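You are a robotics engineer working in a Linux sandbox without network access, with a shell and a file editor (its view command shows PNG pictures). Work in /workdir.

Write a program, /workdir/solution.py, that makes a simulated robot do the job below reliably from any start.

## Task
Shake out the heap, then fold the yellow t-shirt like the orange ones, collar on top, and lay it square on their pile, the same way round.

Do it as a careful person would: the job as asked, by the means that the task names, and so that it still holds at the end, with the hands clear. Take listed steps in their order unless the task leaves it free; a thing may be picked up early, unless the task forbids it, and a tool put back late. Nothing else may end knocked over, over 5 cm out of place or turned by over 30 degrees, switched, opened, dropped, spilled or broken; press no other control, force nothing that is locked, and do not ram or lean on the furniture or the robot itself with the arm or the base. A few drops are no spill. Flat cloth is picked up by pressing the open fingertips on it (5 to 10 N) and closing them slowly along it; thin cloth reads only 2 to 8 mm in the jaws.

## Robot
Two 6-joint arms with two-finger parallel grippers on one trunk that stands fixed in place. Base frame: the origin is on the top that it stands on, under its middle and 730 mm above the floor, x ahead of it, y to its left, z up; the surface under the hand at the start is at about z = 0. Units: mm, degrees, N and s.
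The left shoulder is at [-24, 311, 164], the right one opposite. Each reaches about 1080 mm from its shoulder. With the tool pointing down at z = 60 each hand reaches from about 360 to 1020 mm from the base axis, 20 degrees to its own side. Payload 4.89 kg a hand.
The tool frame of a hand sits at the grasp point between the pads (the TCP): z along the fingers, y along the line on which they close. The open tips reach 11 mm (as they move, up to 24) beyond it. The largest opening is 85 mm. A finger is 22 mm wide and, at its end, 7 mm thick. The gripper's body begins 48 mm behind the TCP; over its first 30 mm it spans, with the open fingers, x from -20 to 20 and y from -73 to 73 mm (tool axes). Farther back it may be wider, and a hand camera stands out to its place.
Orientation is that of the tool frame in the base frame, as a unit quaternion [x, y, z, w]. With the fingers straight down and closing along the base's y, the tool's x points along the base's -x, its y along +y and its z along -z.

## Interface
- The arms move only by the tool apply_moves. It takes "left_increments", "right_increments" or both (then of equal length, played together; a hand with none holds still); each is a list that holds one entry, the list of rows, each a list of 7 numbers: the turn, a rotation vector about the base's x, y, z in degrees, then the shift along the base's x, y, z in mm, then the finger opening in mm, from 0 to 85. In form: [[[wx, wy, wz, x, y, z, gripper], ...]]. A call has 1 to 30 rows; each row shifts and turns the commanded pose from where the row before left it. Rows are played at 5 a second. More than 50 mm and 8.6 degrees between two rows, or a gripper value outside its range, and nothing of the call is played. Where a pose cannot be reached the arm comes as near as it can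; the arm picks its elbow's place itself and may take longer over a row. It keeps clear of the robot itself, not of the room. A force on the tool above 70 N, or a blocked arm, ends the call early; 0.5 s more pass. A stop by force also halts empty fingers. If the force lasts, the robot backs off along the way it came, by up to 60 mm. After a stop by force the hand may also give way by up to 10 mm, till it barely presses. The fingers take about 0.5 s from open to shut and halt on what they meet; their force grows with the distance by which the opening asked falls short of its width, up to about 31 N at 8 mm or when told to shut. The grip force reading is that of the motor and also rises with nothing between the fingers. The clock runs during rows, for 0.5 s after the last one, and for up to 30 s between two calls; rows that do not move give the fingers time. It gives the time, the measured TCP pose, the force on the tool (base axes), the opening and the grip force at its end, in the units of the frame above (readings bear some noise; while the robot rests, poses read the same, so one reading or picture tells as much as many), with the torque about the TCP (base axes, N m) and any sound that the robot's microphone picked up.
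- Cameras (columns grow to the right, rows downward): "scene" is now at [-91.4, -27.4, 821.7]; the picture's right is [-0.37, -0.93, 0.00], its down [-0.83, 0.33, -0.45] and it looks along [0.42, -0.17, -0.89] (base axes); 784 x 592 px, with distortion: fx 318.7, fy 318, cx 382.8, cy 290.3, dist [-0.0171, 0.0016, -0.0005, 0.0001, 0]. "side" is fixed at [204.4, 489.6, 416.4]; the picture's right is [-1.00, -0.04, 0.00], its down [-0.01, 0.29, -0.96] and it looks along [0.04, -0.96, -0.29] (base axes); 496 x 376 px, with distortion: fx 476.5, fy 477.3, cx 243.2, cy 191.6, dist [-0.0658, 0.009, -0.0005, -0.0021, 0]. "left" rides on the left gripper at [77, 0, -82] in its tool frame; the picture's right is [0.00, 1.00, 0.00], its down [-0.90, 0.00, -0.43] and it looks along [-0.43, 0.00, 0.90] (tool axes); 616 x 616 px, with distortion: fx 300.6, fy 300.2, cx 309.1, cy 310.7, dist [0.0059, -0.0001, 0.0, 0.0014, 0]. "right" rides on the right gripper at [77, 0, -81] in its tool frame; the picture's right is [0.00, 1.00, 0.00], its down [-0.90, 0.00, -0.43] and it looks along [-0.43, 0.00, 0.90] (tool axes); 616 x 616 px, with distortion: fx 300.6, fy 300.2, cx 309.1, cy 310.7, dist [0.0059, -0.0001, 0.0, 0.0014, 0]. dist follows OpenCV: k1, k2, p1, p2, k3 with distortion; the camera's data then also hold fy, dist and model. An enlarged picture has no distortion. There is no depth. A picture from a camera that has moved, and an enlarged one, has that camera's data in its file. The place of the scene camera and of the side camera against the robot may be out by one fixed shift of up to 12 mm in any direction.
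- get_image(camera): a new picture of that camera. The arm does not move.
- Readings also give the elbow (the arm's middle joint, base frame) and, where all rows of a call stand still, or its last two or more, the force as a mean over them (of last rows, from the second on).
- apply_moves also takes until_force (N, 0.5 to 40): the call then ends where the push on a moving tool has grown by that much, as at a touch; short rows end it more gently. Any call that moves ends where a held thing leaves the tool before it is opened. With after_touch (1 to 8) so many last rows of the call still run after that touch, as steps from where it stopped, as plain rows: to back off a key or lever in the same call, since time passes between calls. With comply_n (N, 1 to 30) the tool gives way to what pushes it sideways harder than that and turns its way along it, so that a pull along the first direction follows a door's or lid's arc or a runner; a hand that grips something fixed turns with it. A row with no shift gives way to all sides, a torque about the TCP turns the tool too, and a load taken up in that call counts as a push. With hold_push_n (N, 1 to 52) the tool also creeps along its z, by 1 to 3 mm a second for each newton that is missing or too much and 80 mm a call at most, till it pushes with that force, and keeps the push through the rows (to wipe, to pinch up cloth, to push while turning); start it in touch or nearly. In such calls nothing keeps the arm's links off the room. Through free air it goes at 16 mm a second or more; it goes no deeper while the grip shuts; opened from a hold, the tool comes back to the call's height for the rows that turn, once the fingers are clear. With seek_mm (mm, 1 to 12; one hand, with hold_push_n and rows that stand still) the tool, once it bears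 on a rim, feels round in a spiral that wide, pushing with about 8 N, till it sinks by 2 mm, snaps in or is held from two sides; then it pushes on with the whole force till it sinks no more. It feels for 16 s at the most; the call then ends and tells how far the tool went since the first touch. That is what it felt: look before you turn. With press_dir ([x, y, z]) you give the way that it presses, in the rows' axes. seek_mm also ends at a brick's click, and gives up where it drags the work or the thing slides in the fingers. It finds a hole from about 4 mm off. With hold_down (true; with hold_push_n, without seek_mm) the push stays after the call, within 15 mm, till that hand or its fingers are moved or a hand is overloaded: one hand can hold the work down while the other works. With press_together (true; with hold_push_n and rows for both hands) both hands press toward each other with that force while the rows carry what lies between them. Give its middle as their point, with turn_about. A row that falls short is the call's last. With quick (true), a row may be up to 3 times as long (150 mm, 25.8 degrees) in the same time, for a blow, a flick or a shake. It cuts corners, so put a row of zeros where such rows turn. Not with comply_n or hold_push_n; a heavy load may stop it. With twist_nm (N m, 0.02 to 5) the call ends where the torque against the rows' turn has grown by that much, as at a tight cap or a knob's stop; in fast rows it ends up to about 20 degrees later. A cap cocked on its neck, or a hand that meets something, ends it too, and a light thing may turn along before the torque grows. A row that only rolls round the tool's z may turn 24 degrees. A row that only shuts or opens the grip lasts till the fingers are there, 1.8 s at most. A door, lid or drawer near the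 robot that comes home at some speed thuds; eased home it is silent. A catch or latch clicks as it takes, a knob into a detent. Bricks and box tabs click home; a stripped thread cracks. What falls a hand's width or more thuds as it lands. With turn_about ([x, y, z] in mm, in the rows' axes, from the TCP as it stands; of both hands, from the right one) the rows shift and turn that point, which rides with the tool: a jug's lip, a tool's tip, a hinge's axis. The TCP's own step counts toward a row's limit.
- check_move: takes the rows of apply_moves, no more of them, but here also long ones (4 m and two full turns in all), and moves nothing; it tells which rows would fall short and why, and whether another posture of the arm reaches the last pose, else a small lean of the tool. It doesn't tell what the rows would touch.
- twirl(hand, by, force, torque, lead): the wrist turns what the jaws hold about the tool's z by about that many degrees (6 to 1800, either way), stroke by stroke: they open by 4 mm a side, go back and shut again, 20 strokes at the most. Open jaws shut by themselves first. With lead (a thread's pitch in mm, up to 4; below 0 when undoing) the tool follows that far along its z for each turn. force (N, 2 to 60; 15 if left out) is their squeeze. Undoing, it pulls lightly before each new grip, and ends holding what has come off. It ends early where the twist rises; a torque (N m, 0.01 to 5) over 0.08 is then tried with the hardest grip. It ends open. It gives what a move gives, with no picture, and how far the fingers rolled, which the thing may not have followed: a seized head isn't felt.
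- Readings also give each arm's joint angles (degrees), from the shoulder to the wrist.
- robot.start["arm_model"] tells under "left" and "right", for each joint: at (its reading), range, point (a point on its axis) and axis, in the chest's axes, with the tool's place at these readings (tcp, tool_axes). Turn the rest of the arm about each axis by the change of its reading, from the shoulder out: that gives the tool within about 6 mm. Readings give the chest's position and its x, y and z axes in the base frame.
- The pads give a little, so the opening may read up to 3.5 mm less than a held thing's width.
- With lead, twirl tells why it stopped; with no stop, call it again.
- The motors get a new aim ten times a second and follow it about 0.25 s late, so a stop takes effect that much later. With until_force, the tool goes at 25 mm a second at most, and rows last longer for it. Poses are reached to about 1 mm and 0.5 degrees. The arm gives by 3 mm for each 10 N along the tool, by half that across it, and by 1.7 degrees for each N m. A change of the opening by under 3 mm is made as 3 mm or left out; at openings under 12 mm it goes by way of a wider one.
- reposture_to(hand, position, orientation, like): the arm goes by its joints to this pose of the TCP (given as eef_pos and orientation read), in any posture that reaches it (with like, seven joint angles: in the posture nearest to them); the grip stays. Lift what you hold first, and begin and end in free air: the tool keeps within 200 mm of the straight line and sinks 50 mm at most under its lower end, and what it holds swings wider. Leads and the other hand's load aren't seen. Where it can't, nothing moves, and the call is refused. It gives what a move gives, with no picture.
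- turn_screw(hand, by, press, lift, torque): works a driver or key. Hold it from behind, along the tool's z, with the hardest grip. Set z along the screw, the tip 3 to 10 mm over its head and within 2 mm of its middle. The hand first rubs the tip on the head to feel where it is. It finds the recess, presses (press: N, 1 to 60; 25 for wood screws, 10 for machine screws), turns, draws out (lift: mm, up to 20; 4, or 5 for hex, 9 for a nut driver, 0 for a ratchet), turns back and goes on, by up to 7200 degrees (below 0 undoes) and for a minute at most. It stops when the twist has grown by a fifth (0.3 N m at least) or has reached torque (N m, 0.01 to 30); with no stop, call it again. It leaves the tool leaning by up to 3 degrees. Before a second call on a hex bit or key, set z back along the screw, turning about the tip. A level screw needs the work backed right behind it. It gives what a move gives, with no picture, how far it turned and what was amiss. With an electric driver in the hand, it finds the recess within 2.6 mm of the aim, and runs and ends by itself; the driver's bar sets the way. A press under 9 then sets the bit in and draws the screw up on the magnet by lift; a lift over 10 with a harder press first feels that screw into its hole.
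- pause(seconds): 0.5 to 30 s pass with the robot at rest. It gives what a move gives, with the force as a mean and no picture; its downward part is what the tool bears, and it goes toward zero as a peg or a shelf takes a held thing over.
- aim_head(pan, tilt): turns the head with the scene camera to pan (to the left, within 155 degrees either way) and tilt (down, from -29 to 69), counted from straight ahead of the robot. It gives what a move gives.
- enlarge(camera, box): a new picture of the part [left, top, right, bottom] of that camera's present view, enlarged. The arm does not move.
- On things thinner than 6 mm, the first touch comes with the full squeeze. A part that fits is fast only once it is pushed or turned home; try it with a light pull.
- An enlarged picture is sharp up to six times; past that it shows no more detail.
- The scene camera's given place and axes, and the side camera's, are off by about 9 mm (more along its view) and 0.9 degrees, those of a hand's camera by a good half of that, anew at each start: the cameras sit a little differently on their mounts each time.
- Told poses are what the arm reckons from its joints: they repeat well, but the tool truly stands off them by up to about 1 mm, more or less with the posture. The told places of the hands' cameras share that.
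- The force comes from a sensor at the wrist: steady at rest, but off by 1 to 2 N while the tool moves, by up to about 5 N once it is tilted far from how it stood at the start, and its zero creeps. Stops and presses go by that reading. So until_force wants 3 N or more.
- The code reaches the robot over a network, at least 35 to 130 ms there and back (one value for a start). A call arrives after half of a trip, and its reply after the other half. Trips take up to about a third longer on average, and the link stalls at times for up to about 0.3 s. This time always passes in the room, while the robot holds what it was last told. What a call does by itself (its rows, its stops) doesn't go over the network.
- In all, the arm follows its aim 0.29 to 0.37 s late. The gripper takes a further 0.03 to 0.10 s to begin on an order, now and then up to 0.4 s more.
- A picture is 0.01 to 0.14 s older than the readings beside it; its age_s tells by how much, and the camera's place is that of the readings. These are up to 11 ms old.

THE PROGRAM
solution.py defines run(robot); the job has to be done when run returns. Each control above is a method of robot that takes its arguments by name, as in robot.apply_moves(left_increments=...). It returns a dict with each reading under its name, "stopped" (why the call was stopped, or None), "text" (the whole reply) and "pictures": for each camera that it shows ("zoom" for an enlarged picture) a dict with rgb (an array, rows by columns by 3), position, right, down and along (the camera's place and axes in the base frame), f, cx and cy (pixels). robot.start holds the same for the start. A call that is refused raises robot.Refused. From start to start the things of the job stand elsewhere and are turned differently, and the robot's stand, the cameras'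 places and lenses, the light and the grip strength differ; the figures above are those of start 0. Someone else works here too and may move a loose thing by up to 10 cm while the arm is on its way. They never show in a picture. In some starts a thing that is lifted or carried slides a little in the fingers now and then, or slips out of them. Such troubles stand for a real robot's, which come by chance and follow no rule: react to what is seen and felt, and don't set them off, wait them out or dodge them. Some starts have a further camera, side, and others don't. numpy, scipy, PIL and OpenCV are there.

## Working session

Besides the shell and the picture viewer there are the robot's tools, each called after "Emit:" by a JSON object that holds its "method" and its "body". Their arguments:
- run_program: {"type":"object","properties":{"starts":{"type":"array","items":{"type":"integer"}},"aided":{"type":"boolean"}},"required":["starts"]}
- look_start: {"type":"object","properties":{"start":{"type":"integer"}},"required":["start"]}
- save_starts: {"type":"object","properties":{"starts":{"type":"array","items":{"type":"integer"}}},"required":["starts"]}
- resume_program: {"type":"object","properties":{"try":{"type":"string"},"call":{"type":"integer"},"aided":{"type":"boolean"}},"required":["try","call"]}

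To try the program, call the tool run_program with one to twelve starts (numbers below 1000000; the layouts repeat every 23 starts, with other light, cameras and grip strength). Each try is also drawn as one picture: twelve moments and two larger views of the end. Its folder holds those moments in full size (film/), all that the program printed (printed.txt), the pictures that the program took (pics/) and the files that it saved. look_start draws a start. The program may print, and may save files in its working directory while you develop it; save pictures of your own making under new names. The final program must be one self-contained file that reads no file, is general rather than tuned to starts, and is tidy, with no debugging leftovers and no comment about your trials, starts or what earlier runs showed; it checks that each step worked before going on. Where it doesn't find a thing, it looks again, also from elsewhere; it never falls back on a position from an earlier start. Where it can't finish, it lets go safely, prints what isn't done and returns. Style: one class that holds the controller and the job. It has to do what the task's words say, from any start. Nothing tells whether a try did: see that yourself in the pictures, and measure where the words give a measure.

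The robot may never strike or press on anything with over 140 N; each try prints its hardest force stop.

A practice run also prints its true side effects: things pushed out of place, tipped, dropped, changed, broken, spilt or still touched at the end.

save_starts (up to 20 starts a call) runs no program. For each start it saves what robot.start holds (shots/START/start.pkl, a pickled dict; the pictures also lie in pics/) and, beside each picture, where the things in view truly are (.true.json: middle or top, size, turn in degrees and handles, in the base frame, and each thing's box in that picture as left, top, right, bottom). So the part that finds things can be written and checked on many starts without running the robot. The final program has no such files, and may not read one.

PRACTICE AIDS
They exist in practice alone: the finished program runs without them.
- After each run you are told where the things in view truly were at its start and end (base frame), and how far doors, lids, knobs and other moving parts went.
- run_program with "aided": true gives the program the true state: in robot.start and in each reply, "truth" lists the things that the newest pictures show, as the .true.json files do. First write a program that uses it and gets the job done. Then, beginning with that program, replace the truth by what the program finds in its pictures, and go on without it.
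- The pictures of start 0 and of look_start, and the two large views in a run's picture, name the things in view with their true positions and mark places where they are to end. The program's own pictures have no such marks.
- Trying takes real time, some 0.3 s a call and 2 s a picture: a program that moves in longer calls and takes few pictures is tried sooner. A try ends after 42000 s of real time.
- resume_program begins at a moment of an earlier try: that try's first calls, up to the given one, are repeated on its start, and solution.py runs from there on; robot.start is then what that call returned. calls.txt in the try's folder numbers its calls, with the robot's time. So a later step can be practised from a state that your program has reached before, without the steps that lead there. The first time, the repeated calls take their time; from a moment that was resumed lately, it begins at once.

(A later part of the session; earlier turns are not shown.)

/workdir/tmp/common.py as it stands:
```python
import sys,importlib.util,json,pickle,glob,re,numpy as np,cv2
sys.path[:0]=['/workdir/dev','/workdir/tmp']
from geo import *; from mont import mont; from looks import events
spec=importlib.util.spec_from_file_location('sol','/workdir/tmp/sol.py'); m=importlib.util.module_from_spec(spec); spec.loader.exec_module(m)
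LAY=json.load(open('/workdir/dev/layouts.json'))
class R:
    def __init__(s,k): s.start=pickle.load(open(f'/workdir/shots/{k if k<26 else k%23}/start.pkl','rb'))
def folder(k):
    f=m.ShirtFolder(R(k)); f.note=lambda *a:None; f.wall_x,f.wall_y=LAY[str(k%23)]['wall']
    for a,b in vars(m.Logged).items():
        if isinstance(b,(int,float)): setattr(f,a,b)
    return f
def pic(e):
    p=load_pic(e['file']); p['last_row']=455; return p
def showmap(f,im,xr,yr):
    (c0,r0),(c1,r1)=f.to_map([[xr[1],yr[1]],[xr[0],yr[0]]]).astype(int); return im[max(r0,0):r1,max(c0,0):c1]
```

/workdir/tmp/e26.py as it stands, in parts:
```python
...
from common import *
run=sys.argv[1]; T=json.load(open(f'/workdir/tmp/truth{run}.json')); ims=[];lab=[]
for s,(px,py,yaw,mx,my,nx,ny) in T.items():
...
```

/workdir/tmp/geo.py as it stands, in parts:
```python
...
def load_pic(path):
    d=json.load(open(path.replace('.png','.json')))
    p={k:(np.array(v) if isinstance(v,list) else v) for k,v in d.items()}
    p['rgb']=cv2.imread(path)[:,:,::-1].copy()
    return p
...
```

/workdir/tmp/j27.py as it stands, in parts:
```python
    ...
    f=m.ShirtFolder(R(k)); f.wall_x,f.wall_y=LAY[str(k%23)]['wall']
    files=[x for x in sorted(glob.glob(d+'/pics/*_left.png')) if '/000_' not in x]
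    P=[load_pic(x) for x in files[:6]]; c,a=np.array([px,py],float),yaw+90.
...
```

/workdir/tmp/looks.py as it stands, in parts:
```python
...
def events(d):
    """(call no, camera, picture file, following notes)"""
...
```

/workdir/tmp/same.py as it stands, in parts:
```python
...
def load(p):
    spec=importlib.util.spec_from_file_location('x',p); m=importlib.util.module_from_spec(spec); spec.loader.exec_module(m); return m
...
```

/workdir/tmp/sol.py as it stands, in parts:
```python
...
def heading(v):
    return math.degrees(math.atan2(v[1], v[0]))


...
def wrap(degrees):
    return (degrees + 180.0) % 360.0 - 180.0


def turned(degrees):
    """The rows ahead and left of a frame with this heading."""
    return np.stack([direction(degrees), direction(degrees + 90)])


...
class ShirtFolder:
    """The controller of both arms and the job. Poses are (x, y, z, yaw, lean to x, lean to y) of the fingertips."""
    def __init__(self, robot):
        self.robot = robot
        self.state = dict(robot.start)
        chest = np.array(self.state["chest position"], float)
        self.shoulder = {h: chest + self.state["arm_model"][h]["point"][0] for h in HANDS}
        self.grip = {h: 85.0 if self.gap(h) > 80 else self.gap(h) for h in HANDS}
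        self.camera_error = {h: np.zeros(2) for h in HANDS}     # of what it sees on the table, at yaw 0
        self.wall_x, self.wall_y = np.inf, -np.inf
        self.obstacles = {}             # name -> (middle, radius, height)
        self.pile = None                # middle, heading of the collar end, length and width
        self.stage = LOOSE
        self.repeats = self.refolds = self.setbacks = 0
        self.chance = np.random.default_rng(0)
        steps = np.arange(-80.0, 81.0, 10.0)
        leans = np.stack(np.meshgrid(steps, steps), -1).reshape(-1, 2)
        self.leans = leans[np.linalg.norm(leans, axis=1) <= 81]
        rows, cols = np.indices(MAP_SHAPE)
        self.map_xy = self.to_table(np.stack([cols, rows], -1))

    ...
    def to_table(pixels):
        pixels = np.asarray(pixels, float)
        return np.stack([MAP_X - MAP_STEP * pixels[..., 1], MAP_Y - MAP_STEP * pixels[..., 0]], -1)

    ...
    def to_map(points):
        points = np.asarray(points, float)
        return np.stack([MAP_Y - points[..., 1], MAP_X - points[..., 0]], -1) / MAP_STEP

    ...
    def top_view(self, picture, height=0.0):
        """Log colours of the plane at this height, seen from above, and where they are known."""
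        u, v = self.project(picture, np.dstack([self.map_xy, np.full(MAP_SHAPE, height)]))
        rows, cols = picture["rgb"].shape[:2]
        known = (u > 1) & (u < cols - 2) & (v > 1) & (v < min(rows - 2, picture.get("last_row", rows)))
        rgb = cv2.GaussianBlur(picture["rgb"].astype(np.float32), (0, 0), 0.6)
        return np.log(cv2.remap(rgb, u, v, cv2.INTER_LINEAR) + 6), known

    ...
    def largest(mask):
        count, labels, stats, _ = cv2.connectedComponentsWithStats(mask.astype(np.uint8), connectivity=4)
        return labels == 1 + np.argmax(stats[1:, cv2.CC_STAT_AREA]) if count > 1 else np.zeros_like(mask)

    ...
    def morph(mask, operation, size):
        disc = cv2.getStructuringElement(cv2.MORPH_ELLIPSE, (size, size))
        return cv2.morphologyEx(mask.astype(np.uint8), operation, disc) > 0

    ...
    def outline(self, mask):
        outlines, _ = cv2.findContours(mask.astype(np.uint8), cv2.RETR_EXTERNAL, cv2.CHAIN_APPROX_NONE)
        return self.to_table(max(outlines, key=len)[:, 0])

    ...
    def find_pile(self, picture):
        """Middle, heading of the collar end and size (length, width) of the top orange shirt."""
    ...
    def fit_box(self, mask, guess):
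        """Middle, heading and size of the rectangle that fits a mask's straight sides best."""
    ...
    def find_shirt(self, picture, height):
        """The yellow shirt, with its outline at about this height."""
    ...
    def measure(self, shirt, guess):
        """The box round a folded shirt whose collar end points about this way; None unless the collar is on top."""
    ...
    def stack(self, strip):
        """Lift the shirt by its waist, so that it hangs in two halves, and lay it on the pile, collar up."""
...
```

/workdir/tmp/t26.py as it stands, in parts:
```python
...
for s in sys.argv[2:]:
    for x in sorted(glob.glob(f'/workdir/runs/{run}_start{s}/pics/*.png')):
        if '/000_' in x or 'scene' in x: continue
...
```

```bash
cd /workdir; grep -h -i "corners\|truth\|TRUE" runs/02[45]_*/log.txt | cut -c1-420 | tail -30; echo; cat tmp/v25.py; echo; cat tmp/u25.py
```

```text
   truth [{"name":"yellow t-shirt","centre":[68.0,200.0,60.0],"corners":[[-42.0,109.0,62.0],[191.0,108.0,48.0],[181.0,289.0,73.0],[-37.0,294.0,59.0]],"top_z":82.0,"own_corners":[[174.0,216.0,59.0],[192.0,147.0,51.0],[96.0,245.0,63.0],[120.0,211.0,59.0]],"lies_open":0.26,"neck":[190.0,189.0,55.0]},{"name":"folded orange t-shirt","centre":[75.0,197.0,37.0],"size":[215.0,244.0,21.0],"yaw":-91.0,"tilt":0,"foot_top_z":[27
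   truth [{"name":"yellow t-shirt","centre":[68.0,200.0,60.0],"corners":[[-42.0,109.0,62.0],[191.0,108.0,48.0],[181.0,289.0,73.0],[-37.0,294.0,59.0]],"top_z":82.0,"own_corners":[[174.0,216.0,59.0],[192.0,147.0,51.0],[96.0,245.0,63.0],[120.0,211.0,59.0]],"lies_open":0.26,"neck":[190.0,189.0,55.0]},{"name":"folded orange t-shirt","centre":[75.0,197.0,37.0],"size":[215.0,244.0,21.0],"yaw":-91.0,"tilt":0,"foot_top_z":[27
   truth [{"name":"yellow t-shirt","centre":[68.0,200.0,60.0],"corners":[[-42.0,109.0,62.0],[191.0,108.0,48.0],[181.0,289.0,73.0],[-37.0,294.0,59.0]],"top_z":82.0,"own_corners":[[174.0,216.0,59.0],[192.0,147.0,51.0],[96.0,245.0,63.0],[120.0,211.0,59.0]],"lies_open":0.26,"neck":[190.0,189.0,55.0]},{"name":"folded orange t-shirt","centre":[75.0,197.0,37.0],"size":[215.0,244.0,21.0],"yaw":-91.0,"tilt":0,"foot_top_z":[27
   truth [{"name":"yellow t-shirt","centre":[68.0,200.0,60.0],"corners":[[-42.0,109.0,62.0],[191.0,108.0,48.0],[181.0,289.0,73.0],[-37.0,294.0,59.0]],"top_z":82.0,"own_corners":[[174.0,216.0,59.0],[192.0,147.0,51.0],[96.0,245.0,63.0],[120.0,211.0,59.0]],"lies_open":0.26,"neck":[190.0,189.0,55.0]},{"name":"folded orange t-shirt","centre":[75.0,197.0,37.0],"size":[215.0,244.0,21.0],"yaw":-91.0,"tilt":0,"foot_top_z":[27
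   truth [{"name":"yellow t-shirt","centre":[68.0,200.0,60.0],"corners":[[-42.0,109.0,62.0],[191.0,108.0,48.0],[181.0,289.0,73.0],[-37.0,294.0,59.0]],"top_z":82.0,"own_corners":[[174.0,216.0,59.0],[192.0,147.0,51.0],[96.0,245.0,63.0],[120.0,211.0,59.0]],"lies_open":0.26,"neck":[190.0,189.0,55.0]},{"name":"folded orange t-shirt","centre":[75.0,197.0,37.0],"size":[215.0,244.0,21.0],"yaw":-91.0,"tilt":0,"foot_top_z":[27
   truth [{"name":"yellow t-shirt","centre":[68.0,200.0,60.0],"corners":[[-42.0,109.0,62.0],[191.0,108.0,48.0],[181.0,289.0,73.0],[-37.0,294.0,59.0]],"top_z":82.0,"own_corners":[[174.0,216.0,59.0],[192.0,147.0,51.0],[96.0,245.0,63.0],[120.0,211.0,59.0]],"lies_open":0.26,"neck":[190.0,189.0,55.0]},{"name":"folded orange t-shirt","centre":[75.0,197.0,37.0],"size":[215.0,244.0,21.0],"yaw":-91.0,"tilt":0,"foot_top_z":[27
   truth [{"name":"yellow t-shirt","centre":[68.0,200.0,60.0],"corners":[[-42.0,109.0,62.0],[191.0,108.0,48.0],[181.0,289.0,73.0],[-37.0,294.0,59.0]],"top_z":82.0,"own_corners":[[174.0,216.0,59.0],[192.0,147.0,51.0],[96.0,245.0,63.0],[120.0,211.0,59.0]],"lies_open":0.26,"neck":[190.0,189.0,55.0]},{"name":"folded orange t-shirt","centre":[75.0,197.0,37.0],"size":[215.0,244.0,21.0],"yaw":-91.0,"tilt":0,"foot_top_z":[27
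   truth [{"name":"yellow t-shirt","centre":[350.0,-381.0,15.0],"corners":[[300.0,-117.0,6.0],[359.0,-624.0,40.0],[416.0,-581.0,9.0],[414.0,-171.0,10.0]],"top_z":47.0,"own_corners":[[316.0,-115.0,2.0],[340.0,-202.0,2.0],[386.0,-536.0,1.0],[423.0,-296.0,1.0]],"lies_open":0.32,"neck":[384.0,-547.0,24.0]}]
   truth [{"name":"yellow t-shirt","centre":[364.0,-331.0,13.0],"corners":[[286.0,-120.0,6.0],[333.0,-596.0,31.0],[378.0,-600.0,26.0],[481.0,-100.0,7.0]],"top_z":47.0,"own_corners":[[354.0,-576.0,38.0],[444.0,-379.0,2.0],[470.0,-97.0,5.0],[313.0,-361.0,1.0]],"lies_open":0.43,"neck":[307.0,-161.0,2.0]}]
   truth [{"name":"yellow t-shirt","centre":[333.0,-198.0,356.0],"corners":[[316.0,50.0,424.0],[328.0,-480.0,435.0],[341.0,-491.0,435.0],[381.0,67.0,400.0]],"top_z":457.0,"own_corners":[[333.0,-460.0,447.0],[350.0,-271.0,230.0],[381.0,67.0,400.0],[306.0,-287.0,155.0]],"lies_open":0.2,"neck":[325.0,-42.0,282.0]}]
   truth [{"name":"yellow t-shirt","centre":[358.0,-194.0,7.0],"corners":[[170.0,-316.0,9.0],[448.0,-471.0,17.0],[471.0,52.0,2.0],[290.0,9.0,2.0]],"top_z":35.0,"own_corners":[[441.0,-465.0,33.0],[271.0,-279.0,1.0],[462.0,58.0,2.0],[167.0,-303.0,1.0]],"lies_open":0.57,"neck":[263.0,-42.0,2.0]},{"name":"folded orange t-shirt","centre":[75.0,197.0,37.0],"size":[215.0,244.0,21.0],"yaw":-91.0,"tilt":0,"foot_top_z":[27.0,4
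   truth [{"name":"yellow t-shirt","centre":[358.0,-194.0,7.0],"corners":[[170.0,-316.0,9.0],[448.0,-471.0,17.0],[471.0,52.0,2.0],[290.0,9.0,2.0]],"top_z":35.0,"own_corners":[[441.0,-465.0,33.0],[271.0,-279.0,1.0],[462.0,58.0,2.0],[167.0,-303.0,1.0]],"lies_open":0.57,"neck":[263.0,-42.0,2.0]},{"name":"folded orange t-shirt","centre":[75.0,197.0,37.0],"size":[215.0,244.0,21.0],"yaw":-91.0,"tilt":0,"foot_top_z":[27.0,4
   truth [{"name":"yellow t-shirt","centre":[318.0,-175.0,409.0],"corners":[[267.0,-360.0,443.0],[346.0,-351.0,537.0],[340.0,74.0,557.0],[307.0,66.0,301.0]],"top_z":581.0,"own_corners":[[329.0,69.0,565.0],[325.0,61.0,290.0],[309.0,-239.0,141.0],[359.0,-327.0,496.0]],"lies_open":0.14,"neck":[284.0,-359.0,385.0]}]
   truth [{"name":"yellow t-shirt","centre":[288.0,-180.0,7.0],"corners":[[143.0,67.0,19.0],[189.0,-395.0,2.0],[431.0,-360.0,12.0],[462.0,62.0,5.0]],"top_z":42.0,"own_corners":[[452.0,56.0,14.0],[157.0,66.0,8.0],[219.0,-239.0,1.0],[447.0,-295.0,1.0]],"lies_open":0.75,"neck":[246.0,-385.0,4.0]},{"name":"folded orange t-shirt","centre":[75.0,197.0,37.0],"size":[215.0,244.0,21.0],"yaw":-91.0,"tilt":0,"foot_top_z":[27.0,
   truth [{"name":"yellow t-shirt","centre":[288.0,-180.0,7.0],"corners":[[143.0,67.0,19.0],[189.0,-395.0,2.0],[431.0,-360.0,12.0],[462.0,62.0,5.0]],"top_z":42.0,"own_corners":[[452.0,56.0,14.0],[157.0,66.0,8.0],[219.0,-239.0,1.0],[447.0,-295.0,1.0]],"lies_open":0.75,"neck":[246.0,-385.0,4.0]},{"name":"folded orange t-shirt","centre":[75.0,197.0,37.0],"size":[215.0,244.0,21.0],"yaw":-91.0,"tilt":0,"foot_top_z":[27.0,
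hold (True, 1, 7)
   truth [{"name":"yellow t-shirt","centre":[393.0,-170.0,277.0],"corners":[[364.0,70.0,233.0],[382.0,-396.0,368.0],[418.0,-396.0,251.0],[401.0,92.0,371.0]],"top_z":398.0,"own_corners":[[404.0,83.0,329.0],[380.0,76.0,156.0],[379.0,-271.0,53.0],[426.0,-288.0,249.0]],"lies_open":0.15,"neck":[402.0,-385.0,305.0]}]
   truth [{"name":"yellow t-shirt","centre":[315.0,-170.0,8.0],"corners":[[221.0,70.0,6.0],[227.0,-376.0,20.0],[406.0,-371.0,21.0],[403.0,87.0,7.0]],"top_z":29.0,"own_corners":[[352.0,79.0,2.0],[241.0,73.0,2.0],[375.0,-275.0,1.0],[283.0,-289.0,5.0]],"lies_open":0.5,"neck":[316.0,-380.0,3.0]},{"name":"folded orange t-shirt","centre":[75.0,197.0,37.0],"size":[215.0,244.0,21.0],"yaw":-91.0,"tilt":0,"foot_top_z":[27.0,47
neat True
   truth [{"name":"yellow t-shirt","centre":[315.0,-170.0,8.0],"corners":[[221.0,70.0,6.0],[227.0,-376.0,20.0],[406.0,-371.0,21.0],[403.0,87.0,7.0]],"top_z":29.0,"own_corners":[[352.0,79.0,2.0],[241.0,73.0,2.0],[375.0,-275.0,1.0],[283.0,-289.0,5.0]],"lies_open":0.5,"neck":[316.0,-380.0,3.0]},{"name":"folded orange t-shirt","centre":[75.0,197.0,37.0],"size":[215.0,244.0,21.0],"yaw":-91.0,"tilt":0,"foot_top_z":[27.0,47
   truth [{"name":"yellow t-shirt","centre":[243.0,193.0,171.0],"corners":[[209.0,105.0,178.0],[273.0,102.0,83.0],[303.0,261.0,102.0],[200.0,283.0,61.0]],"top_z":293.0,"own_corners":[[227.0,243.0,58.0],[238.0,132.0,47.0],[218.0,197.0,117.0],[261.0,186.0,116.0]],"lies_open":0.1,"neck":[263.0,196.0,59.0]},{"name":"folded orange t-shirt","centre":[75.0,197.0,37.0],"size":[215.0,244.0,21.0],"yaw":-91.0,"tilt":0,"foot_top
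   truth [{"name":"yellow t-shirt","centre":[243.0,193.0,171.0],"corners":[[210.0,105.0,178.0],[274.0,102.0,83.0],[303.0,261.0,102.0],[200.0,282.0,61.0]],"top_z":293.0,"own_corners":[[227.0,243.0,58.0],[239.0,132.0,47.0],[218.0,197.0,117.0],[261.0,186.0,116.0]],"lies_open":0.1,"neck":[264.0,196.0,59.0]},{"name":"folded orange t-shirt","centre":[75.0,197.0,37.0],"size":[215.0,244.0,21.0],"yaw":-91.0,"tilt":0,"foot_top
   truth [{"name":"yellow t-shirt","centre":[69.0,192.0,62.0],"corners":[[-25.0,91.0,66.0],[164.0,83.0,62.0],[183.0,285.0,49.0],[-23.0,292.0,83.0]],"top_z":90.0,"own_corners":[[183.0,240.0,57.0],[168.0,99.0,61.0],[113.0,190.0,52.0],[126.0,175.0,61.0]],"lies_open":0.27,"neck":[182.0,177.0,53.0]},{"name":"folded orange t-shirt","centre":[75.0,197.0,37.0],"size":[215.0,244.0,21.0],"yaw":-91.0,"tilt":0,"foot_top_z":[27.0
   truth [{"name":"yellow t-shirt","centre":[69.0,192.0,62.0],"corners":[[-25.0,91.0,66.0],[164.0,83.0,62.0],[183.0,285.0,49.0],[-23.0,292.0,83.0]],"top_z":90.0,"own_corners":[[183.0,240.0,57.0],[168.0,99.0,61.0],[113.0,190.0,52.0],[126.0,175.0,61.0]],"lies_open":0.27,"neck":[182.0,177.0,53.0]},{"name":"folded orange t-shirt","centre":[75.0,197.0,37.0],"size":[215.0,244.0,21.0],"yaw":-91.0,"tilt":0,"foot_top_z":[27.0
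   truth [{"name":"yellow t-shirt","centre":[69.0,192.0,61.0],"corners":[[-44.0,91.0,63.0],[166.0,84.0,62.0],[183.0,285.0,49.0],[-31.0,299.0,69.0]],"top_z":87.0,"own_corners":[[183.0,240.0,56.0],[169.0,100.0,61.0],[113.0,190.0,52.0],[127.0,175.0,60.0]],"lies_open":0.28,"neck":[182.0,177.0,52.0]},{"name":"folded orange t-shirt","centre":[75.0,197.0,37.0],"size":[215.0,244.0,21.0],"yaw":-91.0,"tilt":0,"foot_top_z":[27.
   truth [{"name":"yellow t-shirt","centre":[69.0,192.0,61.0],"corners":[[-44.0,91.0,63.0],[166.0,84.0,62.0],[183.0,285.0,49.0],[-31.0,299.0,69.0]],"top_z":87.0,"own_corners":[[183.0,240.0,56.0],[169.0,100.0,61.0],[113.0,190.0,52.0],[127.0,175.0,60.0]],"lies_open":0.28,"neck":[182.0,177.0,52.0]},{"name":"folded orange t-shirt","centre":[75.0,197.0,37.0],"size":[215.0,244.0,21.0],"yaw":-91.0,"tilt":0,"foot_top_z":[27.
   truth [{"name":"yellow t-shirt","centre":[69.0,192.0,61.0],"corners":[[-44.0,91.0,63.0],[166.0,84.0,62.0],[183.0,285.0,49.0],[-31.0,299.0,69.0]],"top_z":87.0,"own_corners":[[183.0,240.0,56.0],[169.0,100.0,61.0],[113.0,190.0,52.0],[127.0,175.0,60.0]],"lies_open":0.28,"neck":[182.0,177.0,52.0]},{"name":"folded orange t-shirt","centre":[75.0,197.0,37.0],"size":[215.0,244.0,21.0],"yaw":-91.0,"tilt":0,"foot_top_z":[27.
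   truth [{"name":"yellow t-shirt","centre":[69.0,192.0,61.0],"corners":[[-44.0,91.0,63.0],[166.0,84.0,62.0],[183.0,285.0,49.0],[-31.0,299.0,69.0]],"top_z":87.0,"own_corners":[[183.0,240.0,56.0],[169.0,100.0,61.0],[113.0,190.0,52.0],[127.0,175.0,60.0]],"lies_open":0.28,"neck":[182.0,177.0,52.0]},{"name":"folded orange t-shirt","centre":[75.0,197.0,37.0],"size":[215.0,244.0,21.0],"yaw":-91.0,"tilt":0,"foot_top_z":[27.
   truth [{"name":"yellow t-shirt","centre":[69.0,192.0,61.0],"corners":[[-44.0,91.0,63.0],[166.0,84.0,62.0],[183.0,285.0,49.0],[-31.0,299.0,69.0]],"top_z":87.0,"own_corners":[[183.0,240.0,56.0],[169.0,100.0,61.0],[113.0,190.0,52.0],[127.0,175.0,60.0]],"lies_open":0.28,"neck":[182.0,177.0,52.0]},{"name":"folded orange t-shirt","centre":[75.0,197.0,37.0],"size":[215.0,244.0,21.0],"yaw":-91.0,"tilt":0,"foot_top_z":[27.
   truth [{"name":"yellow t-shirt","centre":[69.0,192.0,61.0],"corners":[[-44.0,91.0,63.0],[166.0,84.0,62.0],[183.0,285.0,49.0],[-31.0,299.0,69.0]],"top_z":87.0,"own_corners":[[183.0,240.0,56.0],[169.0,100.0,61.0],[113.0,190.0,52.0],[127.0,175.0,60.0]],"lies_open":0.28,"neck":[182.0,177.0,52.0]},{"name":"folded orange t-shirt","centre":[75.0,197.0,37.0],"size":[215.0,244.0,21.0],"yaw":-91.0,"tilt":0,"foot_top_z":[27.

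"""side views of patted packets"""
from common import *
ims=[];lab=[]
for d in sorted(glob.glob('/workdir/runs/025_*')):
    ev=events(d); log=open(d+'/log.txt').read().split('\n')
    after=[int(re.match(r'#(\d+)',log[i+1]).group(1)) for i,l in enumerate(log) if l=='after pat']
    for e in ev:
        if e['cam']=='side' and e['n']-1 in after:
            T=[json.loads(x.strip()[6:]) for x in e['notes'] if x.strip().startswith('truth')]
            y=[t for t in (T[0] if T else []) if 'yellow' in t['name']]
            if not y: continue
            p=load_pic(e['file']); u,v=m.ShirtFolder.project(p,np.array(y[0]['centre'],float))
            ims.append(cv2.resize(cv2.getRectSubPix(p['rgb'],(260,170),(float(u),float(v))),None,fx=2.4,fy=2.4,interpolation=cv2.INTER_CUBIC)[:,:,::-1].copy()); lab.append(d[-7:]+' top %d'%y[0]['top_z'])
print(len(ims))
if ims: mont(ims,'/workdir/tmp/m1.png',3,620,lab)

from dbg import *
from looks import view
ims=[];lab=[]
for d in sorted(glob.glob('/workdir/runs/025_*'))+sorted(glob.glob('/workdir/runs/024_*')):
    for e in events(d):
        n=' '.join(e['notes'])
        if e['file'] and 'neat' in n:
            f,p=setup(d,e); shirt=f.find_shirt(p,9.); b=f.measure(shirt,-90.); ok=f.is_neat(b)
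            print(d[-10:],round(e['t']),b.size.round(),b.jutting.round(),round(b.collar),ok,'was',re.search(r'neat (\w+)',n).group(1))
            if 'neat False' in n:
                got={}; f.pinch=lambda g:got.update(g); f.spread=lambda *a:None; f.unfold(shirt.mask,b)
                e['notes']=['pinch '+str({h:g.place.round().tolist() for h,g in got.items()})]
                ims.append(view(e,(b.middle[0]-150,b.middle[0]+150),(b.middle[1]-280,b.middle[1]+280))); lab.append(d[-10:])
mont(ims,'/workdir/tmp/m1.png',4,480,lab)
```

```bash
cd /workdir/tmp; cat > cal27.py <<'E'
from common import *
rows=[]
for d in sorted(glob.glob('/workdir/runs/02[45]_*')):
    k=int(d.split('start')[1]); f=m.ShirtFolder(R(k)); f.wall_x,f.wall_y=LAY[str(k%23)]['wall']; seen=set()
    for e in events(d):
        if not e['file'] or e['cam']!='left': continue
        T=[json.loads(x.strip()[6:]) for x in e['notes'] if x.strip().startswith('truth')]
        if not T: continue
        y=[t for t in T[0] if 'yellow' in t['name']]; o=[t for t in T[0] if 'orange' in t['name'] and t['centre'][2]>30]
        if not y or not o or not 52<y[0]['centre'][2]<70 or y[0]['lies_open']<0.24: continue
        y,o=y[0],o[0]; c,a=np.array(o['centre'][:2]),o['yaw']+90.
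        p=load_pic(e['file']); p['last_row']=455
        if p['position'][2]<450 or tuple(y['centre']) in seen: continue
        seen.add(tuple(y['centre']))
        try: sh=f.find_shirt(p,66.)
        except m.Trouble: continue
        body=f.largest(f.morph(sh.mask,cv2.MORPH_OPEN,11)); mask=f.largest(sh.mask&f.morph(body,cv2.MORPH_DILATE,7))
        L=(f.outline(mask)-c)@m.turned(a).T; C=(np.array(y['corners'])[:,:2]-c)@m.turned(a).T
        # the same four corners in the picture: the outline's farthest points along the diagonals
        D=np.sign(C-C.mean(0)); P=np.array([L[(L@q).argmax()] for q in D])
        dt=[(C@q).max()+(C@-q).max() for q in (np.array([1,1])/2**.5,np.array([1,-1])/2**.5)]
        dp=[(L@q).max()+(L@-q).max() for q in (np.array([1,1])/2**.5,np.array([1,-1])/2**.5)]
        rows.append(np.subtract(dp,dt)); print(d[-14:],e['n'],'diagonals true',np.round(dt),'picture',np.round(dp),'| corner span true',np.round(np.ptp(C,axis=0)),'picture outline',np.round(np.ptp(L,axis=0)))
print('picture minus true, diagonals: median',np.median(rows).round(1),'sd',np.std(rows).round(1),len(rows))
E
python3 cal27.py
```

```text
/024_start1013 99 diagonals true [277. 297.] picture [279. 291.] | corner span true [234. 207.] picture outline [244. 220.]
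024_start12033 86 diagonals true [287. 306.] picture [282. 301.] | corner span true [229. 216.] picture outline [235. 230.]
/024_start2050 92 diagonals true [300. 300.] picture [301. 297.] | corner span true [219. 234.] picture outline [250. 246.]
ns/024_start47 152 diagonals true [297. 303.] picture [290. 299.] | corner span true [225. 222.] picture outline [245. 227.]
/024_start5071 117 diagonals true [286. 299.] picture [275. 292.] | corner span true [218. 211.] picture outline [251. 227.]
ns/024_start52 87 diagonals true [301. 296.] picture [290. 294.] | corner span true [228. 225.] picture outline [240. 230.]
ns/024_start54 77 diagonals true [300. 300.] picture [291. 292.] | corner span true [212. 249.] picture outline [246. 240.]
ns/024_start54 154 diagonals true [309. 296.] picture [298. 290.] | corner span true [225. 232.] picture outline [243. 233.]
/024_start6085 87 diagonals true [291. 281.] picture [276. 271.] | corner span true [227. 198.] picture outline [239. 198.]
/024_start6085 164 diagonals true [297. 284.] picture [284. 270.] | corner span true [216. 220.] picture outline [237. 218.]
ns/024_start63 77 diagonals true [295. 298.] picture [301. 294.] | corner span true [224. 217.] picture outline [255. 221.]
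ns/024_start63 138 diagonals true [296. 300.] picture [299. 297.] | corner span true [220. 227.] picture outline [254. 228.]
ns/024_start64 95 diagonals true [300. 297.] picture [291. 299.] | corner span true [232. 204.] picture outline [248. 221.]
ns/024_start66 83 diagonals true [300. 298.] picture [284. 287.] | corner span true [219. 242.] picture outline [231. 238.]
ns/024_start66 160 diagonals true [298. 292.] picture [289. 285.] | corner span true [221. 214.] picture outline [241. 218.]
ns/025_start55 144 diagonals true [293. 293.] picture [299. 292.] | corner span true [223. 209.] picture outline [252. 213.]
ns/025_start57 80 diagonals true [306. 273.] picture [296. 280.] | corner span true [226. 212.] picture outline [252. 208.]
ns/025_start57 147 diagonals true [295. 304.] picture [287. 301.] | corner span true [214. 226.] picture outline [243. 226.]
ns/025_start59 119 diagonals true [304. 308.] picture [292. 299.] | corner span true [220. 232.] picture outline [247. 227.]
ns/025_start67 88 diagonals true [293. 295.] picture [283. 293.] | corner span true [225. 199.] picture outline [243. 215.]
ns/025_start68 103 diagonals true [309. 291.] picture [298. 290.] | corner span true [222. 217.] picture outline [248. 215.]
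ns/025_start69 102 diagonals true [302. 283.] picture [289. 278.] | corner span true [235. 198.] picture outline [249. 194.]
ns/025_start71 125 diagonals true [286. 302.] picture [275. 292.] | corner span true [226. 208.] picture outline [240. 211.]
ns/025_start96 89 diagonals true [285. 292.] picture [281. 278.] | corner span true [233. 185.] picture outline [241. 204.]
ns/025_start96 156 diagonals true [298. 292.] picture [290. 287.] | corner span true [224. 212.] picture outline [242. 217.]
picture minus true, diagonals: median -6.8 sd 5.6 25
```

```bash
cd /workdir; grep -n "def survey" -A52 solution.py; grep -n "def keep_pile" -A16 solution.py; grep -n "def photograph" -A14 solution.py; grep -n "def go_and_look" -A22 solution.py; cmp tmp/sol.py solution.py; cd tmp; python3 e26.py 026
```

```text
766:    def survey(self):
767-        """Find the walls and the pile, and align the hands' cameras."""
768-        self.call("aim_head", pan=-15, tilt=55)
769-        try:
770-            self.find_walls([self.robot.start["pictures"][h] for h in HANDS])
771-        except Trouble:
772-            self.search(lambda picture: self.find_walls([picture]), "right")
773-        self.go_and_look()
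774-        self.search(self.keep_pile, "left", "right")
775-        heap = self.search(lambda picture: self.find_shirt(picture, 30.0), "right").mask
776-        for hand, place in (("left", self.pile[0]), ("right", self.map_xy[heap].mean(0))):
777-            with contextlib.suppress(Trouble):
778-                self.align_camera(hand, place)
779-
780-    # ---------------------------------------------------------------- carrying with both hands
781-
782-    def hand_line(self):
783-        """Middle, heading and length of the line from the right hand to the left one."""
784-        left, right = self.pose("left")[:2], self.pose("right")[:2]
785-        return (left + right) / 2, heading(left - right), np.linalg.norm(left - right)
786-
787-    def follow(self, hand, path, line, yaw, tilt):
788-        """A hand's poses at the bars of a path, when it starts on a line with this yaw and inward tilt."""
789-        poses, side = [], SIDE[hand]
790-        for bar, turn in zip(path, np.cumsum(wrap(np.diff([line] + [bar.line for bar in path])))):
791-            place = bar.middle + side * bar.span / 2 * direction(bar.line)
792-            lean = [-side * (tilt + bar.inward), -bar.forward] @ turned(bar.line)
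793-            facing = self.facing(hand, place - (WRIST_TO_TCP + TIP) * np.sin(np.radians(lean)))
794-            poses.append([*place, bar.z, np.clip(yaw + turn, facing - ROLL, facing + ROLL), *lean])
795-        return np.array(poses)
796-
797-    def carry(self, path, tilts=None):
798-        """Take both hands, with the cloth between them, through a list of bars; with tilts, they keep their leans."""
799-        line, routes = self.hand_line()[1], {}
800-        for hand in HANDS:
801-            poses = self.follow(hand, path, line, self.pose(hand)[3], tilts[hand] if tilts else 0.0)
802-            routes[hand] = [stop(pose[:2], bar.z, pose[3], speed=bar.speed, rows=bar.rows,
803-                                 wish=pose[4:6] if tilts else None, firm=5.0 if tilts and not bar.forward else 0.0)
804-                            for bar, pose in zip(path, poses)]
805-        self.move(**routes)
806-        self.check_hold(*HANDS)
807-
808-    def hang(self, middle, height):
809-        """Lift the shirt with both hands side by side and pull it taut between them; return their span."""
810-        start, line, span = self.hand_line()
811-        turn = wrap(90 - line)
812-        self.carry([Bar(start + part * (middle - start), line + part * turn, span - 15,
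813-                        100 + math.sqrt(part) * (height - 100), 500)
814-                    for part in np.linspace(0, 1, 2 + int(abs(turn) / 30))])
815-        rows = np.zeros((20, 7))
816-        for _ in range(2):
817-            rows[:, 4] = min(5.0, (600 - self.hand_line()[2]) / 40)
818-            if self.play({"left": rows, "right": -rows}, until_force=3.5) or self.hand_line()[2] > 590:
748:    def keep_pile(self, picture):
749-        """Note where the pile and the other heap are in a picture."""
750-        self.find_other_heap(picture)
751-        self.pile = self.find_pile(picture)
752-        self.obstacles["pile"] = (self.pile[0], 145.0, PILE_TOP)
753-
754-    def align_camera(self, hand, place):
755-        """Look down on a thing with the hand turned two opposite ways: the camera sits off by half the shift seen."""
756-        views, first = [], self.facing(hand, place) - 90
757-        for yaw, size in ((first, 150), (first + 180, 120)):
758-            self.travel({OTHER[hand]: [self.aside(OTHER[hand])],
759-                         hand: [stop(place + 65 * direction(yaw), 440, yaw, grip=85, speed=650, wish=(0, 0))]})
760-            logs = self.top_view(self.photograph(hand), 35.0)[0]
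761-            views.append(cv2.getRectSubPix(logs[..., 0] - logs[..., 2], (size, size), tuple(self.to_map(place))))
762-        _, likeness, _, at = cv2.minMaxLoc(cv2.matchTemplate(*views, cv2.TM_CCOEFF_NORMED))
763-        if likeness > 0.8:
764-            self.camera_error[hand] = turned(first) @ (self.to_table(at) - self.to_table([15, 15])) / 2
381:    def photograph(self, hand):
382-        """A hand camera's picture, with the first row that the fingers may hide."""
383-        picture = dict(self.call("get_image", camera=hand)["pictures"][hand])
384-        pose = self.pose(hand)
385-        edge = pose[:3] + self.axes(pose) @ [12, 0, 0 if self.gap(hand) < 70 else -10]
386-        picture["last_row"] = float(self.project(picture, edge)[1]) - 8
387-        picture["position"] = picture["position"] - [*(self.camera_error[hand] @ turned(pose[3])), 0]
388-        return picture
389-
390-    def top_view(self, picture, height=0.0):
391-        """Log colours of the plane at this height, seen from above, and where they are known."""
392-        u, v = self.project(picture, np.dstack([self.map_xy, np.full(MAP_SHAPE, height)]))
393-        rows, cols = picture["rgb"].shape[:2]
394-        known = (u > 1) & (u < cols - 2) & (v > 1) & (v < min(rows - 2, picture.get("last_row", rows)))
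395-        rgb = cv2.GaussianBlur(picture["rgb"].astype(np.float32), (0, 0), 0.6)
711:    def go_and_look(self):
712-        """Let go, and take the right hand over the work place and the left one over the pile."""
713-        over_pile = self.pile[0] + [30, -35] if self.pile else (self.wall_x - 345, self.wall_y + 840)
714-        views = {"left": stop(over_pile, 430, 0, grip=85, speed=650, wish=(0, 0)),
715-                 "right": stop((self.wall_x - 250, self.wall_y + 400), 450, 0, grip=85, speed=650, wish=(0, 0))}
716-        busy = any(self.pose(h)[2] < 200 or self.grip[h] == 0 for h in HANDS)
717-        try:
718-            self.move(**{h: self.withdrawal(h) * busy + [views[h]] for h in HANDS})
719-        except NoWay:
720-            self.travel({h: self.withdrawal(h) for h in HANDS})
721-            self.travel({h: [views[h]] for h in HANDS})
722-
723-    def search(self, finder, *hands):
724-        """What a finder makes of a hand's picture; if nothing, it looks again from other places."""
725-        starts = {h: self.pose(h) for h in hands}
726-        for shift, hand in itertools.product((None, (-50, -70, 60), (-70, 70, 60), (30, 0, 80)), hands):
727-            try:
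728-                if shift:
729-                    place = starts[hand][:3] + np.multiply(shift, [1, SIDE[hand], 1])
730-                    self.move(**{hand: [stop(place[:2], place[2], wish=(shift[0] / 5, 0))]})
731-                return finder(self.photograph(hand))
732-            except Trouble as trouble:
733-                reason = trouble
64206 ends [-1, 3] sides [-22, 10] size-pile [2, -12] box-pile [-12, -23] jut [11, 6] collar 1 turn 0 | true middle [-7, 15] neck [116, 17] cam [1, 12]
78387 ends [4, 0] sides [-8, 10] size-pile [4, 3] box-pile [-14, -17] jut [8, 11] collar 9 turn 4 | true middle [-9, 2] neck [110, 0] cam [-4, 1]
65104 ends [-5, 2] sides [-3, -4] size-pile [-3, -7] box-pile [-18, -21] jut [12, 8] collar 6 turn 1 | true middle [-7, -1] neck [107, -4] cam [6, 4]
48870 ends [0, -8] sides [11, -7] size-pile [-8, 4] box-pile [-21, -17] jut [14, 11] collar 8 turn -4 | true middle [-11, -5] neck [106, -7] cam [8, -3]
49791 ends [0, 0] sides [3, -11] size-pile [0, -9] box-pile [-16, -22] jut [10, 6] collar 4 turn -2 | true middle [-8, 1] neck [108, -3] cam [2, 6]
40273 ends [-3, 9] sides [0, 4] size-pile [5, 3] box-pile [-11, -10] jut [13, 9] collar 17 turn 0 | true middle [-2, 1] neck [113, -3] cam [6, -2]
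26103 ends [-2, -1] sides [-15, 3] size-pile [-4, -11] box-pile [-18, -22] jut [10, 7] collar 15 turn 2 | true middle [-7, 10] neck [115, 8] cam [4, 0]
35521 ends [-1, 7] sides [5, 3] size-pile [6, 8] box-pile [-10, -10] jut [11, 12] collar 7 turn 0 | true middle [-4, 3] neck [116, -5] cam [0, 4]
25219 ends [5, -6] sides [7, -3] size-pile [-1, 4] box-pile [-16, -6] jut [11, 5] collar 3 turn -2 | true middle [-12, -1] neck [101, -4] cam [-12, -1]
31488 ends [12, -11] sides [-1, -4] size-pile [1, -5] box-pile [-16, -14] jut [10, 6] collar 9 turn -4 | true middle [-19, 3] neck [97, -16] cam [-7, 6]
80552 ends [6, -10] sides [-14, 6] size-pile [-4, -7] box-pile [-21, -25] jut [13, 9] collar 16 turn 2 | true middle [-15, 7] neck [105, -2] cam [5, -7]
54903 ends [6, -6] sides [3, 11] size-pile [0, 13] box-pile [-13, -5] jut [9, 10] collar 20 turn 2 | true middle [-9, 1] neck [109, 3] cam [9, 1]
```

```bash
cd /workdir/tmp; cat > own27.py <<'E'
"""the program's own check of every packet, beside a measure in the true pile frame"""
from common import *
r=lambda v:np.round(v).astype(int).tolist(); D=[]
for run in ('026','027'):
  for s,(px,py,yaw,*_) in json.load(open(f'/workdir/tmp/truth{run}.json')).items():
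    d=f'/workdir/runs/{run}_start{s}'; k=int(s)
    f=m.ShirtFolder(R(k)); f.wall_x,f.wall_y=LAY[str(k%23)]['wall']
    files=[x for x in sorted(glob.glob(d+'/pics/*_left.png')) if '/000_' not in x]
    P=[load_pic(x) for x in files]; c,a=np.array([px,py],float),yaw+90.
    yaws=[m.heading(p['right'])-90 for p in P]; i=[j for j in range(5) if abs(abs(m.wrap(yaws[j]-yaws[j+1]))-180)<15][0]
    V=[cv2.getRectSubPix((lambda l:l[...,0]-l[...,2])(f.top_view(P[j],35.)[0]),(z,z),tuple(f.to_map(c))) for j,z in((i,150),(i+1,120))]
    _,like,_,at=cv2.minMaxLoc(cv2.matchTemplate(*V,cv2.TM_CCOEFF_NORMED)); err=m.turned(yaws[i])@(f.to_table(at)-f.to_table([15,15]))/2
    last=None
    for x,p in list(zip(files,P))[i+2:]:
        if p['position'][2]<490 or np.linalg.norm(p['position'][:2]-c)>110: continue
        p['position']=p['position']-[*err,0]; p['last_row']=455
        try:
            f.pile=f.find_pile(p); last=None; continue
        except m.Trouble: pass
        if f.pile is None or last: continue
        try: sh=f.find_shirt(p,m.PACKET)
        except m.Trouble: continue
        if np.linalg.norm(f.map_xy[sh.mask].mean(0)-c)>60: continue
        last=1; mid,ang,size=f.pile
        def cut(sh):
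            body=f.largest(f.morph(sh.mask,cv2.MORPH_OPEN,11)); return sh._replace(mask=f.largest(sh.mask&f.morph(body,cv2.MORPH_DILATE,7)))
        sh=cut(sh); L=(f.outline(sh.mask)-mid)@m.turned(ang).T; own=np.stack([-L.min(0),L.max(0)])-size/2-m.PILE_RIM; b=f.measure(sh,ang)
        s2=cut(f.find_shirt(p,55.)); L=(f.outline(s2.mask)-c)@m.turned(a).T; tr=np.stack([-L.min(0),L.max(0)])-[122,107.5]
        rect=sorted(cv2.minAreaRect(f.outline(s2.mask).astype(np.float32))[1]); b2=f.fit_box(s2.mask,a)[2]
        D.append([*(tr-own).T.ravel(),*size])
        print(run,s,'END' if x==files[-1] else 'rej','pile',r(size),'own',r(own[:,0]),r(own[:,1]),'sum',r(own.sum(0)),'col',b and r(b.collar),'jut',b and r(b.jutting),'| true frame',r(tr[:,0]),r(tr[:,1]),'sum',r(tr.sum(0)),'minrect',r(np.array(rect[::-1])-[244,215]),'box',r(b2-[244,215]))
print(np.mean(D,0).round(1),np.std(D,0).round(1))
E
python3 own27.py
```

```text
026 64206 rej pile [223, 198] own [-3, 17] [-15, 24] sum [14, 8] col 3 jut [20, 5] | true frame [3, 14] [-14, 26] sum [17, 12] minrect [16, 12] box [-8, 5]
026 64206 END pile [223, 199] own [-3, 9] [-22, 8] sum [6, -14] col 2 jut [10, 7] | true frame [1, 7] [-21, 14] sum [7, -7] minrect [7, -7] box [-6, -19]
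026 78387 END pile [224, 200] own [0, 2] [-5, 5] sum [1, 0] col 10 jut [9, 12] | true frame [6, 4] [-6, 14] sum [10, 9] minrect [3, 8] box [-9, -13]
026 65104 END pile [223, 199] own [-5, 4] [-4, -5] sum [-1, -9] col 5 jut [12, 6] | true frame [-3, 6] [-3, 0] sum [3, -2] minrect [2, -3] box [-12, -15]
026 48870 END pile [219, 195] own [0, 2] [14, -7] sum [2, 7] col 6 jut [14, 12] | true frame [2, -4] [13, -4] sum [-2, 9] minrect [-3, 9] box [-16, -13]
026 49791 END pile [223, 199] own [-1, 4] [0, -11] sum [3, -11] col 7 jut [11, 6] | true frame [1, 4] [3, -8] sum [5, -4] minrect [2, -4] box [-11, -16]
026 40273 rej pile [224, 200] own [-3, 14] [-16, 17] sum [11, 1] col 15 jut [13, 15] | true frame [0, 15] [-14, 23] sum [15, 9] minrect [12, 10] box [-3, -13]
026 40273 END pile [226, 200] own [-4, 12] [-1, 2] sum [8, 1] col 0 jut [12, 11] | true frame [-2, 14] [2, 7] sum [13, 9] minrect [14, 7] box [-5, -4]
026 26103 rej pile [221, 197] own [-1, -2] [-20, -1] sum [-3, -20] col 18 jut [10, 6] | true frame [0, -5] [-17, 3] sum [-5, -13] minrect [-4, -17] box [-18, -25]
026 26103 END pile [221, 197] own [-2, 4] [-16, 3] sum [2, -13] col 17 jut [10, 4] | true frame [0, 3] [-13, 7] sum [2, -6] minrect [0, -9] box [-12, -16]
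026 35521 END pile [224, 201] own [-2, 10] [6, 0] sum [8, 5] col 7 jut [11, 12] | true frame [0, 11] [7, 6] sum [11, 13] minrect [11, 13] box [-4, -5]
026 25219 END pile [225, 201] own [2, -1] [7, -6] sum [0, 1] col 3 jut [11, 7] | true frame [7, -2] [9, 1] sum [5, 9] minrect [2, 7] box [-11, -1]
026 31488 END pile [222, 199] own [10, -5] [-1, -5] sum [5, -5] col 9 jut [10, 7] | true frame [14, -7] [1, 0] sum [7, 1] minrect [2, 0] box [-11, -10]
026 80552 END pile [219, 195] own [5, -2] [-14, 7] sum [3, -7] col 18 jut [13, 8] | true frame [6, -6] [-14, 8] sum [0, -5] minrect [0, -5] box [-15, -19]
026 54903 END pile [226, 202] own [0, 0] [1, 9] sum [0, 10] col 2 jut [9, 11] | true frame [7, -2] [5, 14] sum [5, 19] minrect [4, 20] box [-9, 0]
027 93172 END pile [225, 202] own [0, 7] [-2, 18] sum [7, 16] col 1 jut [15, 7] | true frame [6, 4] [0, 25] sum [10, 25] minrect [16, 17] box [-6, 8]
027 195941 END pile [227, 205] own [7, 2] [1, 1] sum [9, 1] col 9 jut [14, 8] | true frame [11, 6] [9, 5] sum [17, 14] minrect [16, 15] box [-2, 1]
027 114867 END pile [223, 199] own [-2, 6] [3, 16] sum [3, 19] col 4 jut [13, 11] | true frame [-1, 6] [7, 20] sum [5, 26] minrect [5, 26] box [-10, 8]
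027 128631 END pile [222, 198] own [7, 8] [5, 7] sum [14, 12] col 4 jut [14, 11] | true frame [7, 7] [10, 8] sum [14, 18] minrect [9, 17] box [-6, -1]
027 125715 rej pile [224, 201] own [1, 5] [3, 11] sum [5, 15] col 15 jut [14, 9] | true frame [5, 4] [6, 16] sum [9, 22] minrect [9, 21] box [-8, 8]
027 125715 rej pile [225, 201] own [0, 9] [8, 14] sum [9, 22] col 23 jut [16, 13] | true frame [3, 9] [11, 19] sum [12, 30] minrect [12, 30] box [-8, 14]
027 125715 END pile [224, 201] own [-1, 11] [-7, 12] sum [10, 5] col 6 jut [12, 12] | true frame [1, 11] [-3, 15] sum [12, 12] minrect [12, 9] box [-5, -6]
027 205126 END pile [220, 198] own [3, 1] [-8, -5] sum [4, -14] col 5 jut [10, 4] | true frame [5, -1] [-7, -3] sum [4, -10] minrect [4, -10] box [-9, -18]
027 200508 END pile [222, 199] own [2, 10] [-5, 2] sum [12, -4] col 2 jut [13, 5] | true frame [5, 9] [-3, 7] sum [14, 3] minrect [9, 1] box [-6, -7]
027 126346 END pile [224, 200] own [-3, 10] [-6, 8] sum [7, 3] col 3 jut [13, 10] | true frame [1, 9] [-2, 12] sum [9, 10] minrect [10, 9] box [-6, -3]
027 138404 END pile [221, 197] own [0, 9] [-6, -7] sum [9, -13] col 12 jut [12, 9] | true frame [-2, 9] [-4, -5] sum [6, -9] minrect [3, -8] box [-11, -23]
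027 166321 END pile [226, 202] own [1, 12] [-9, 18] sum [12, 9] col 0 jut [12, 8] | true frame [5, 13] [-6, 24] sum [18, 18] minrect [13, 20] box [-1, 5]
027 112917 END pile [226, 202] own [-1, 9] [0, -3] sum [8, -3] col 6 jut [15, 4] | true frame [4, 10] [2, 2] sum [14, 5] minrect [14, 5] box [-3, -3]
027 137234 END pile [224, 201] own [0, 6] [-2, 1] sum [6, -1] col 20 jut [10, 6] | true frame [4, 6] [1, 6] sum [10, 7] minrect [10, 7] box [-2, -1]
[  3.   -0.6   2.5   4.5 223.3 199.6] [2.  2.1 1.7 1.8 2.1 2.2]
```

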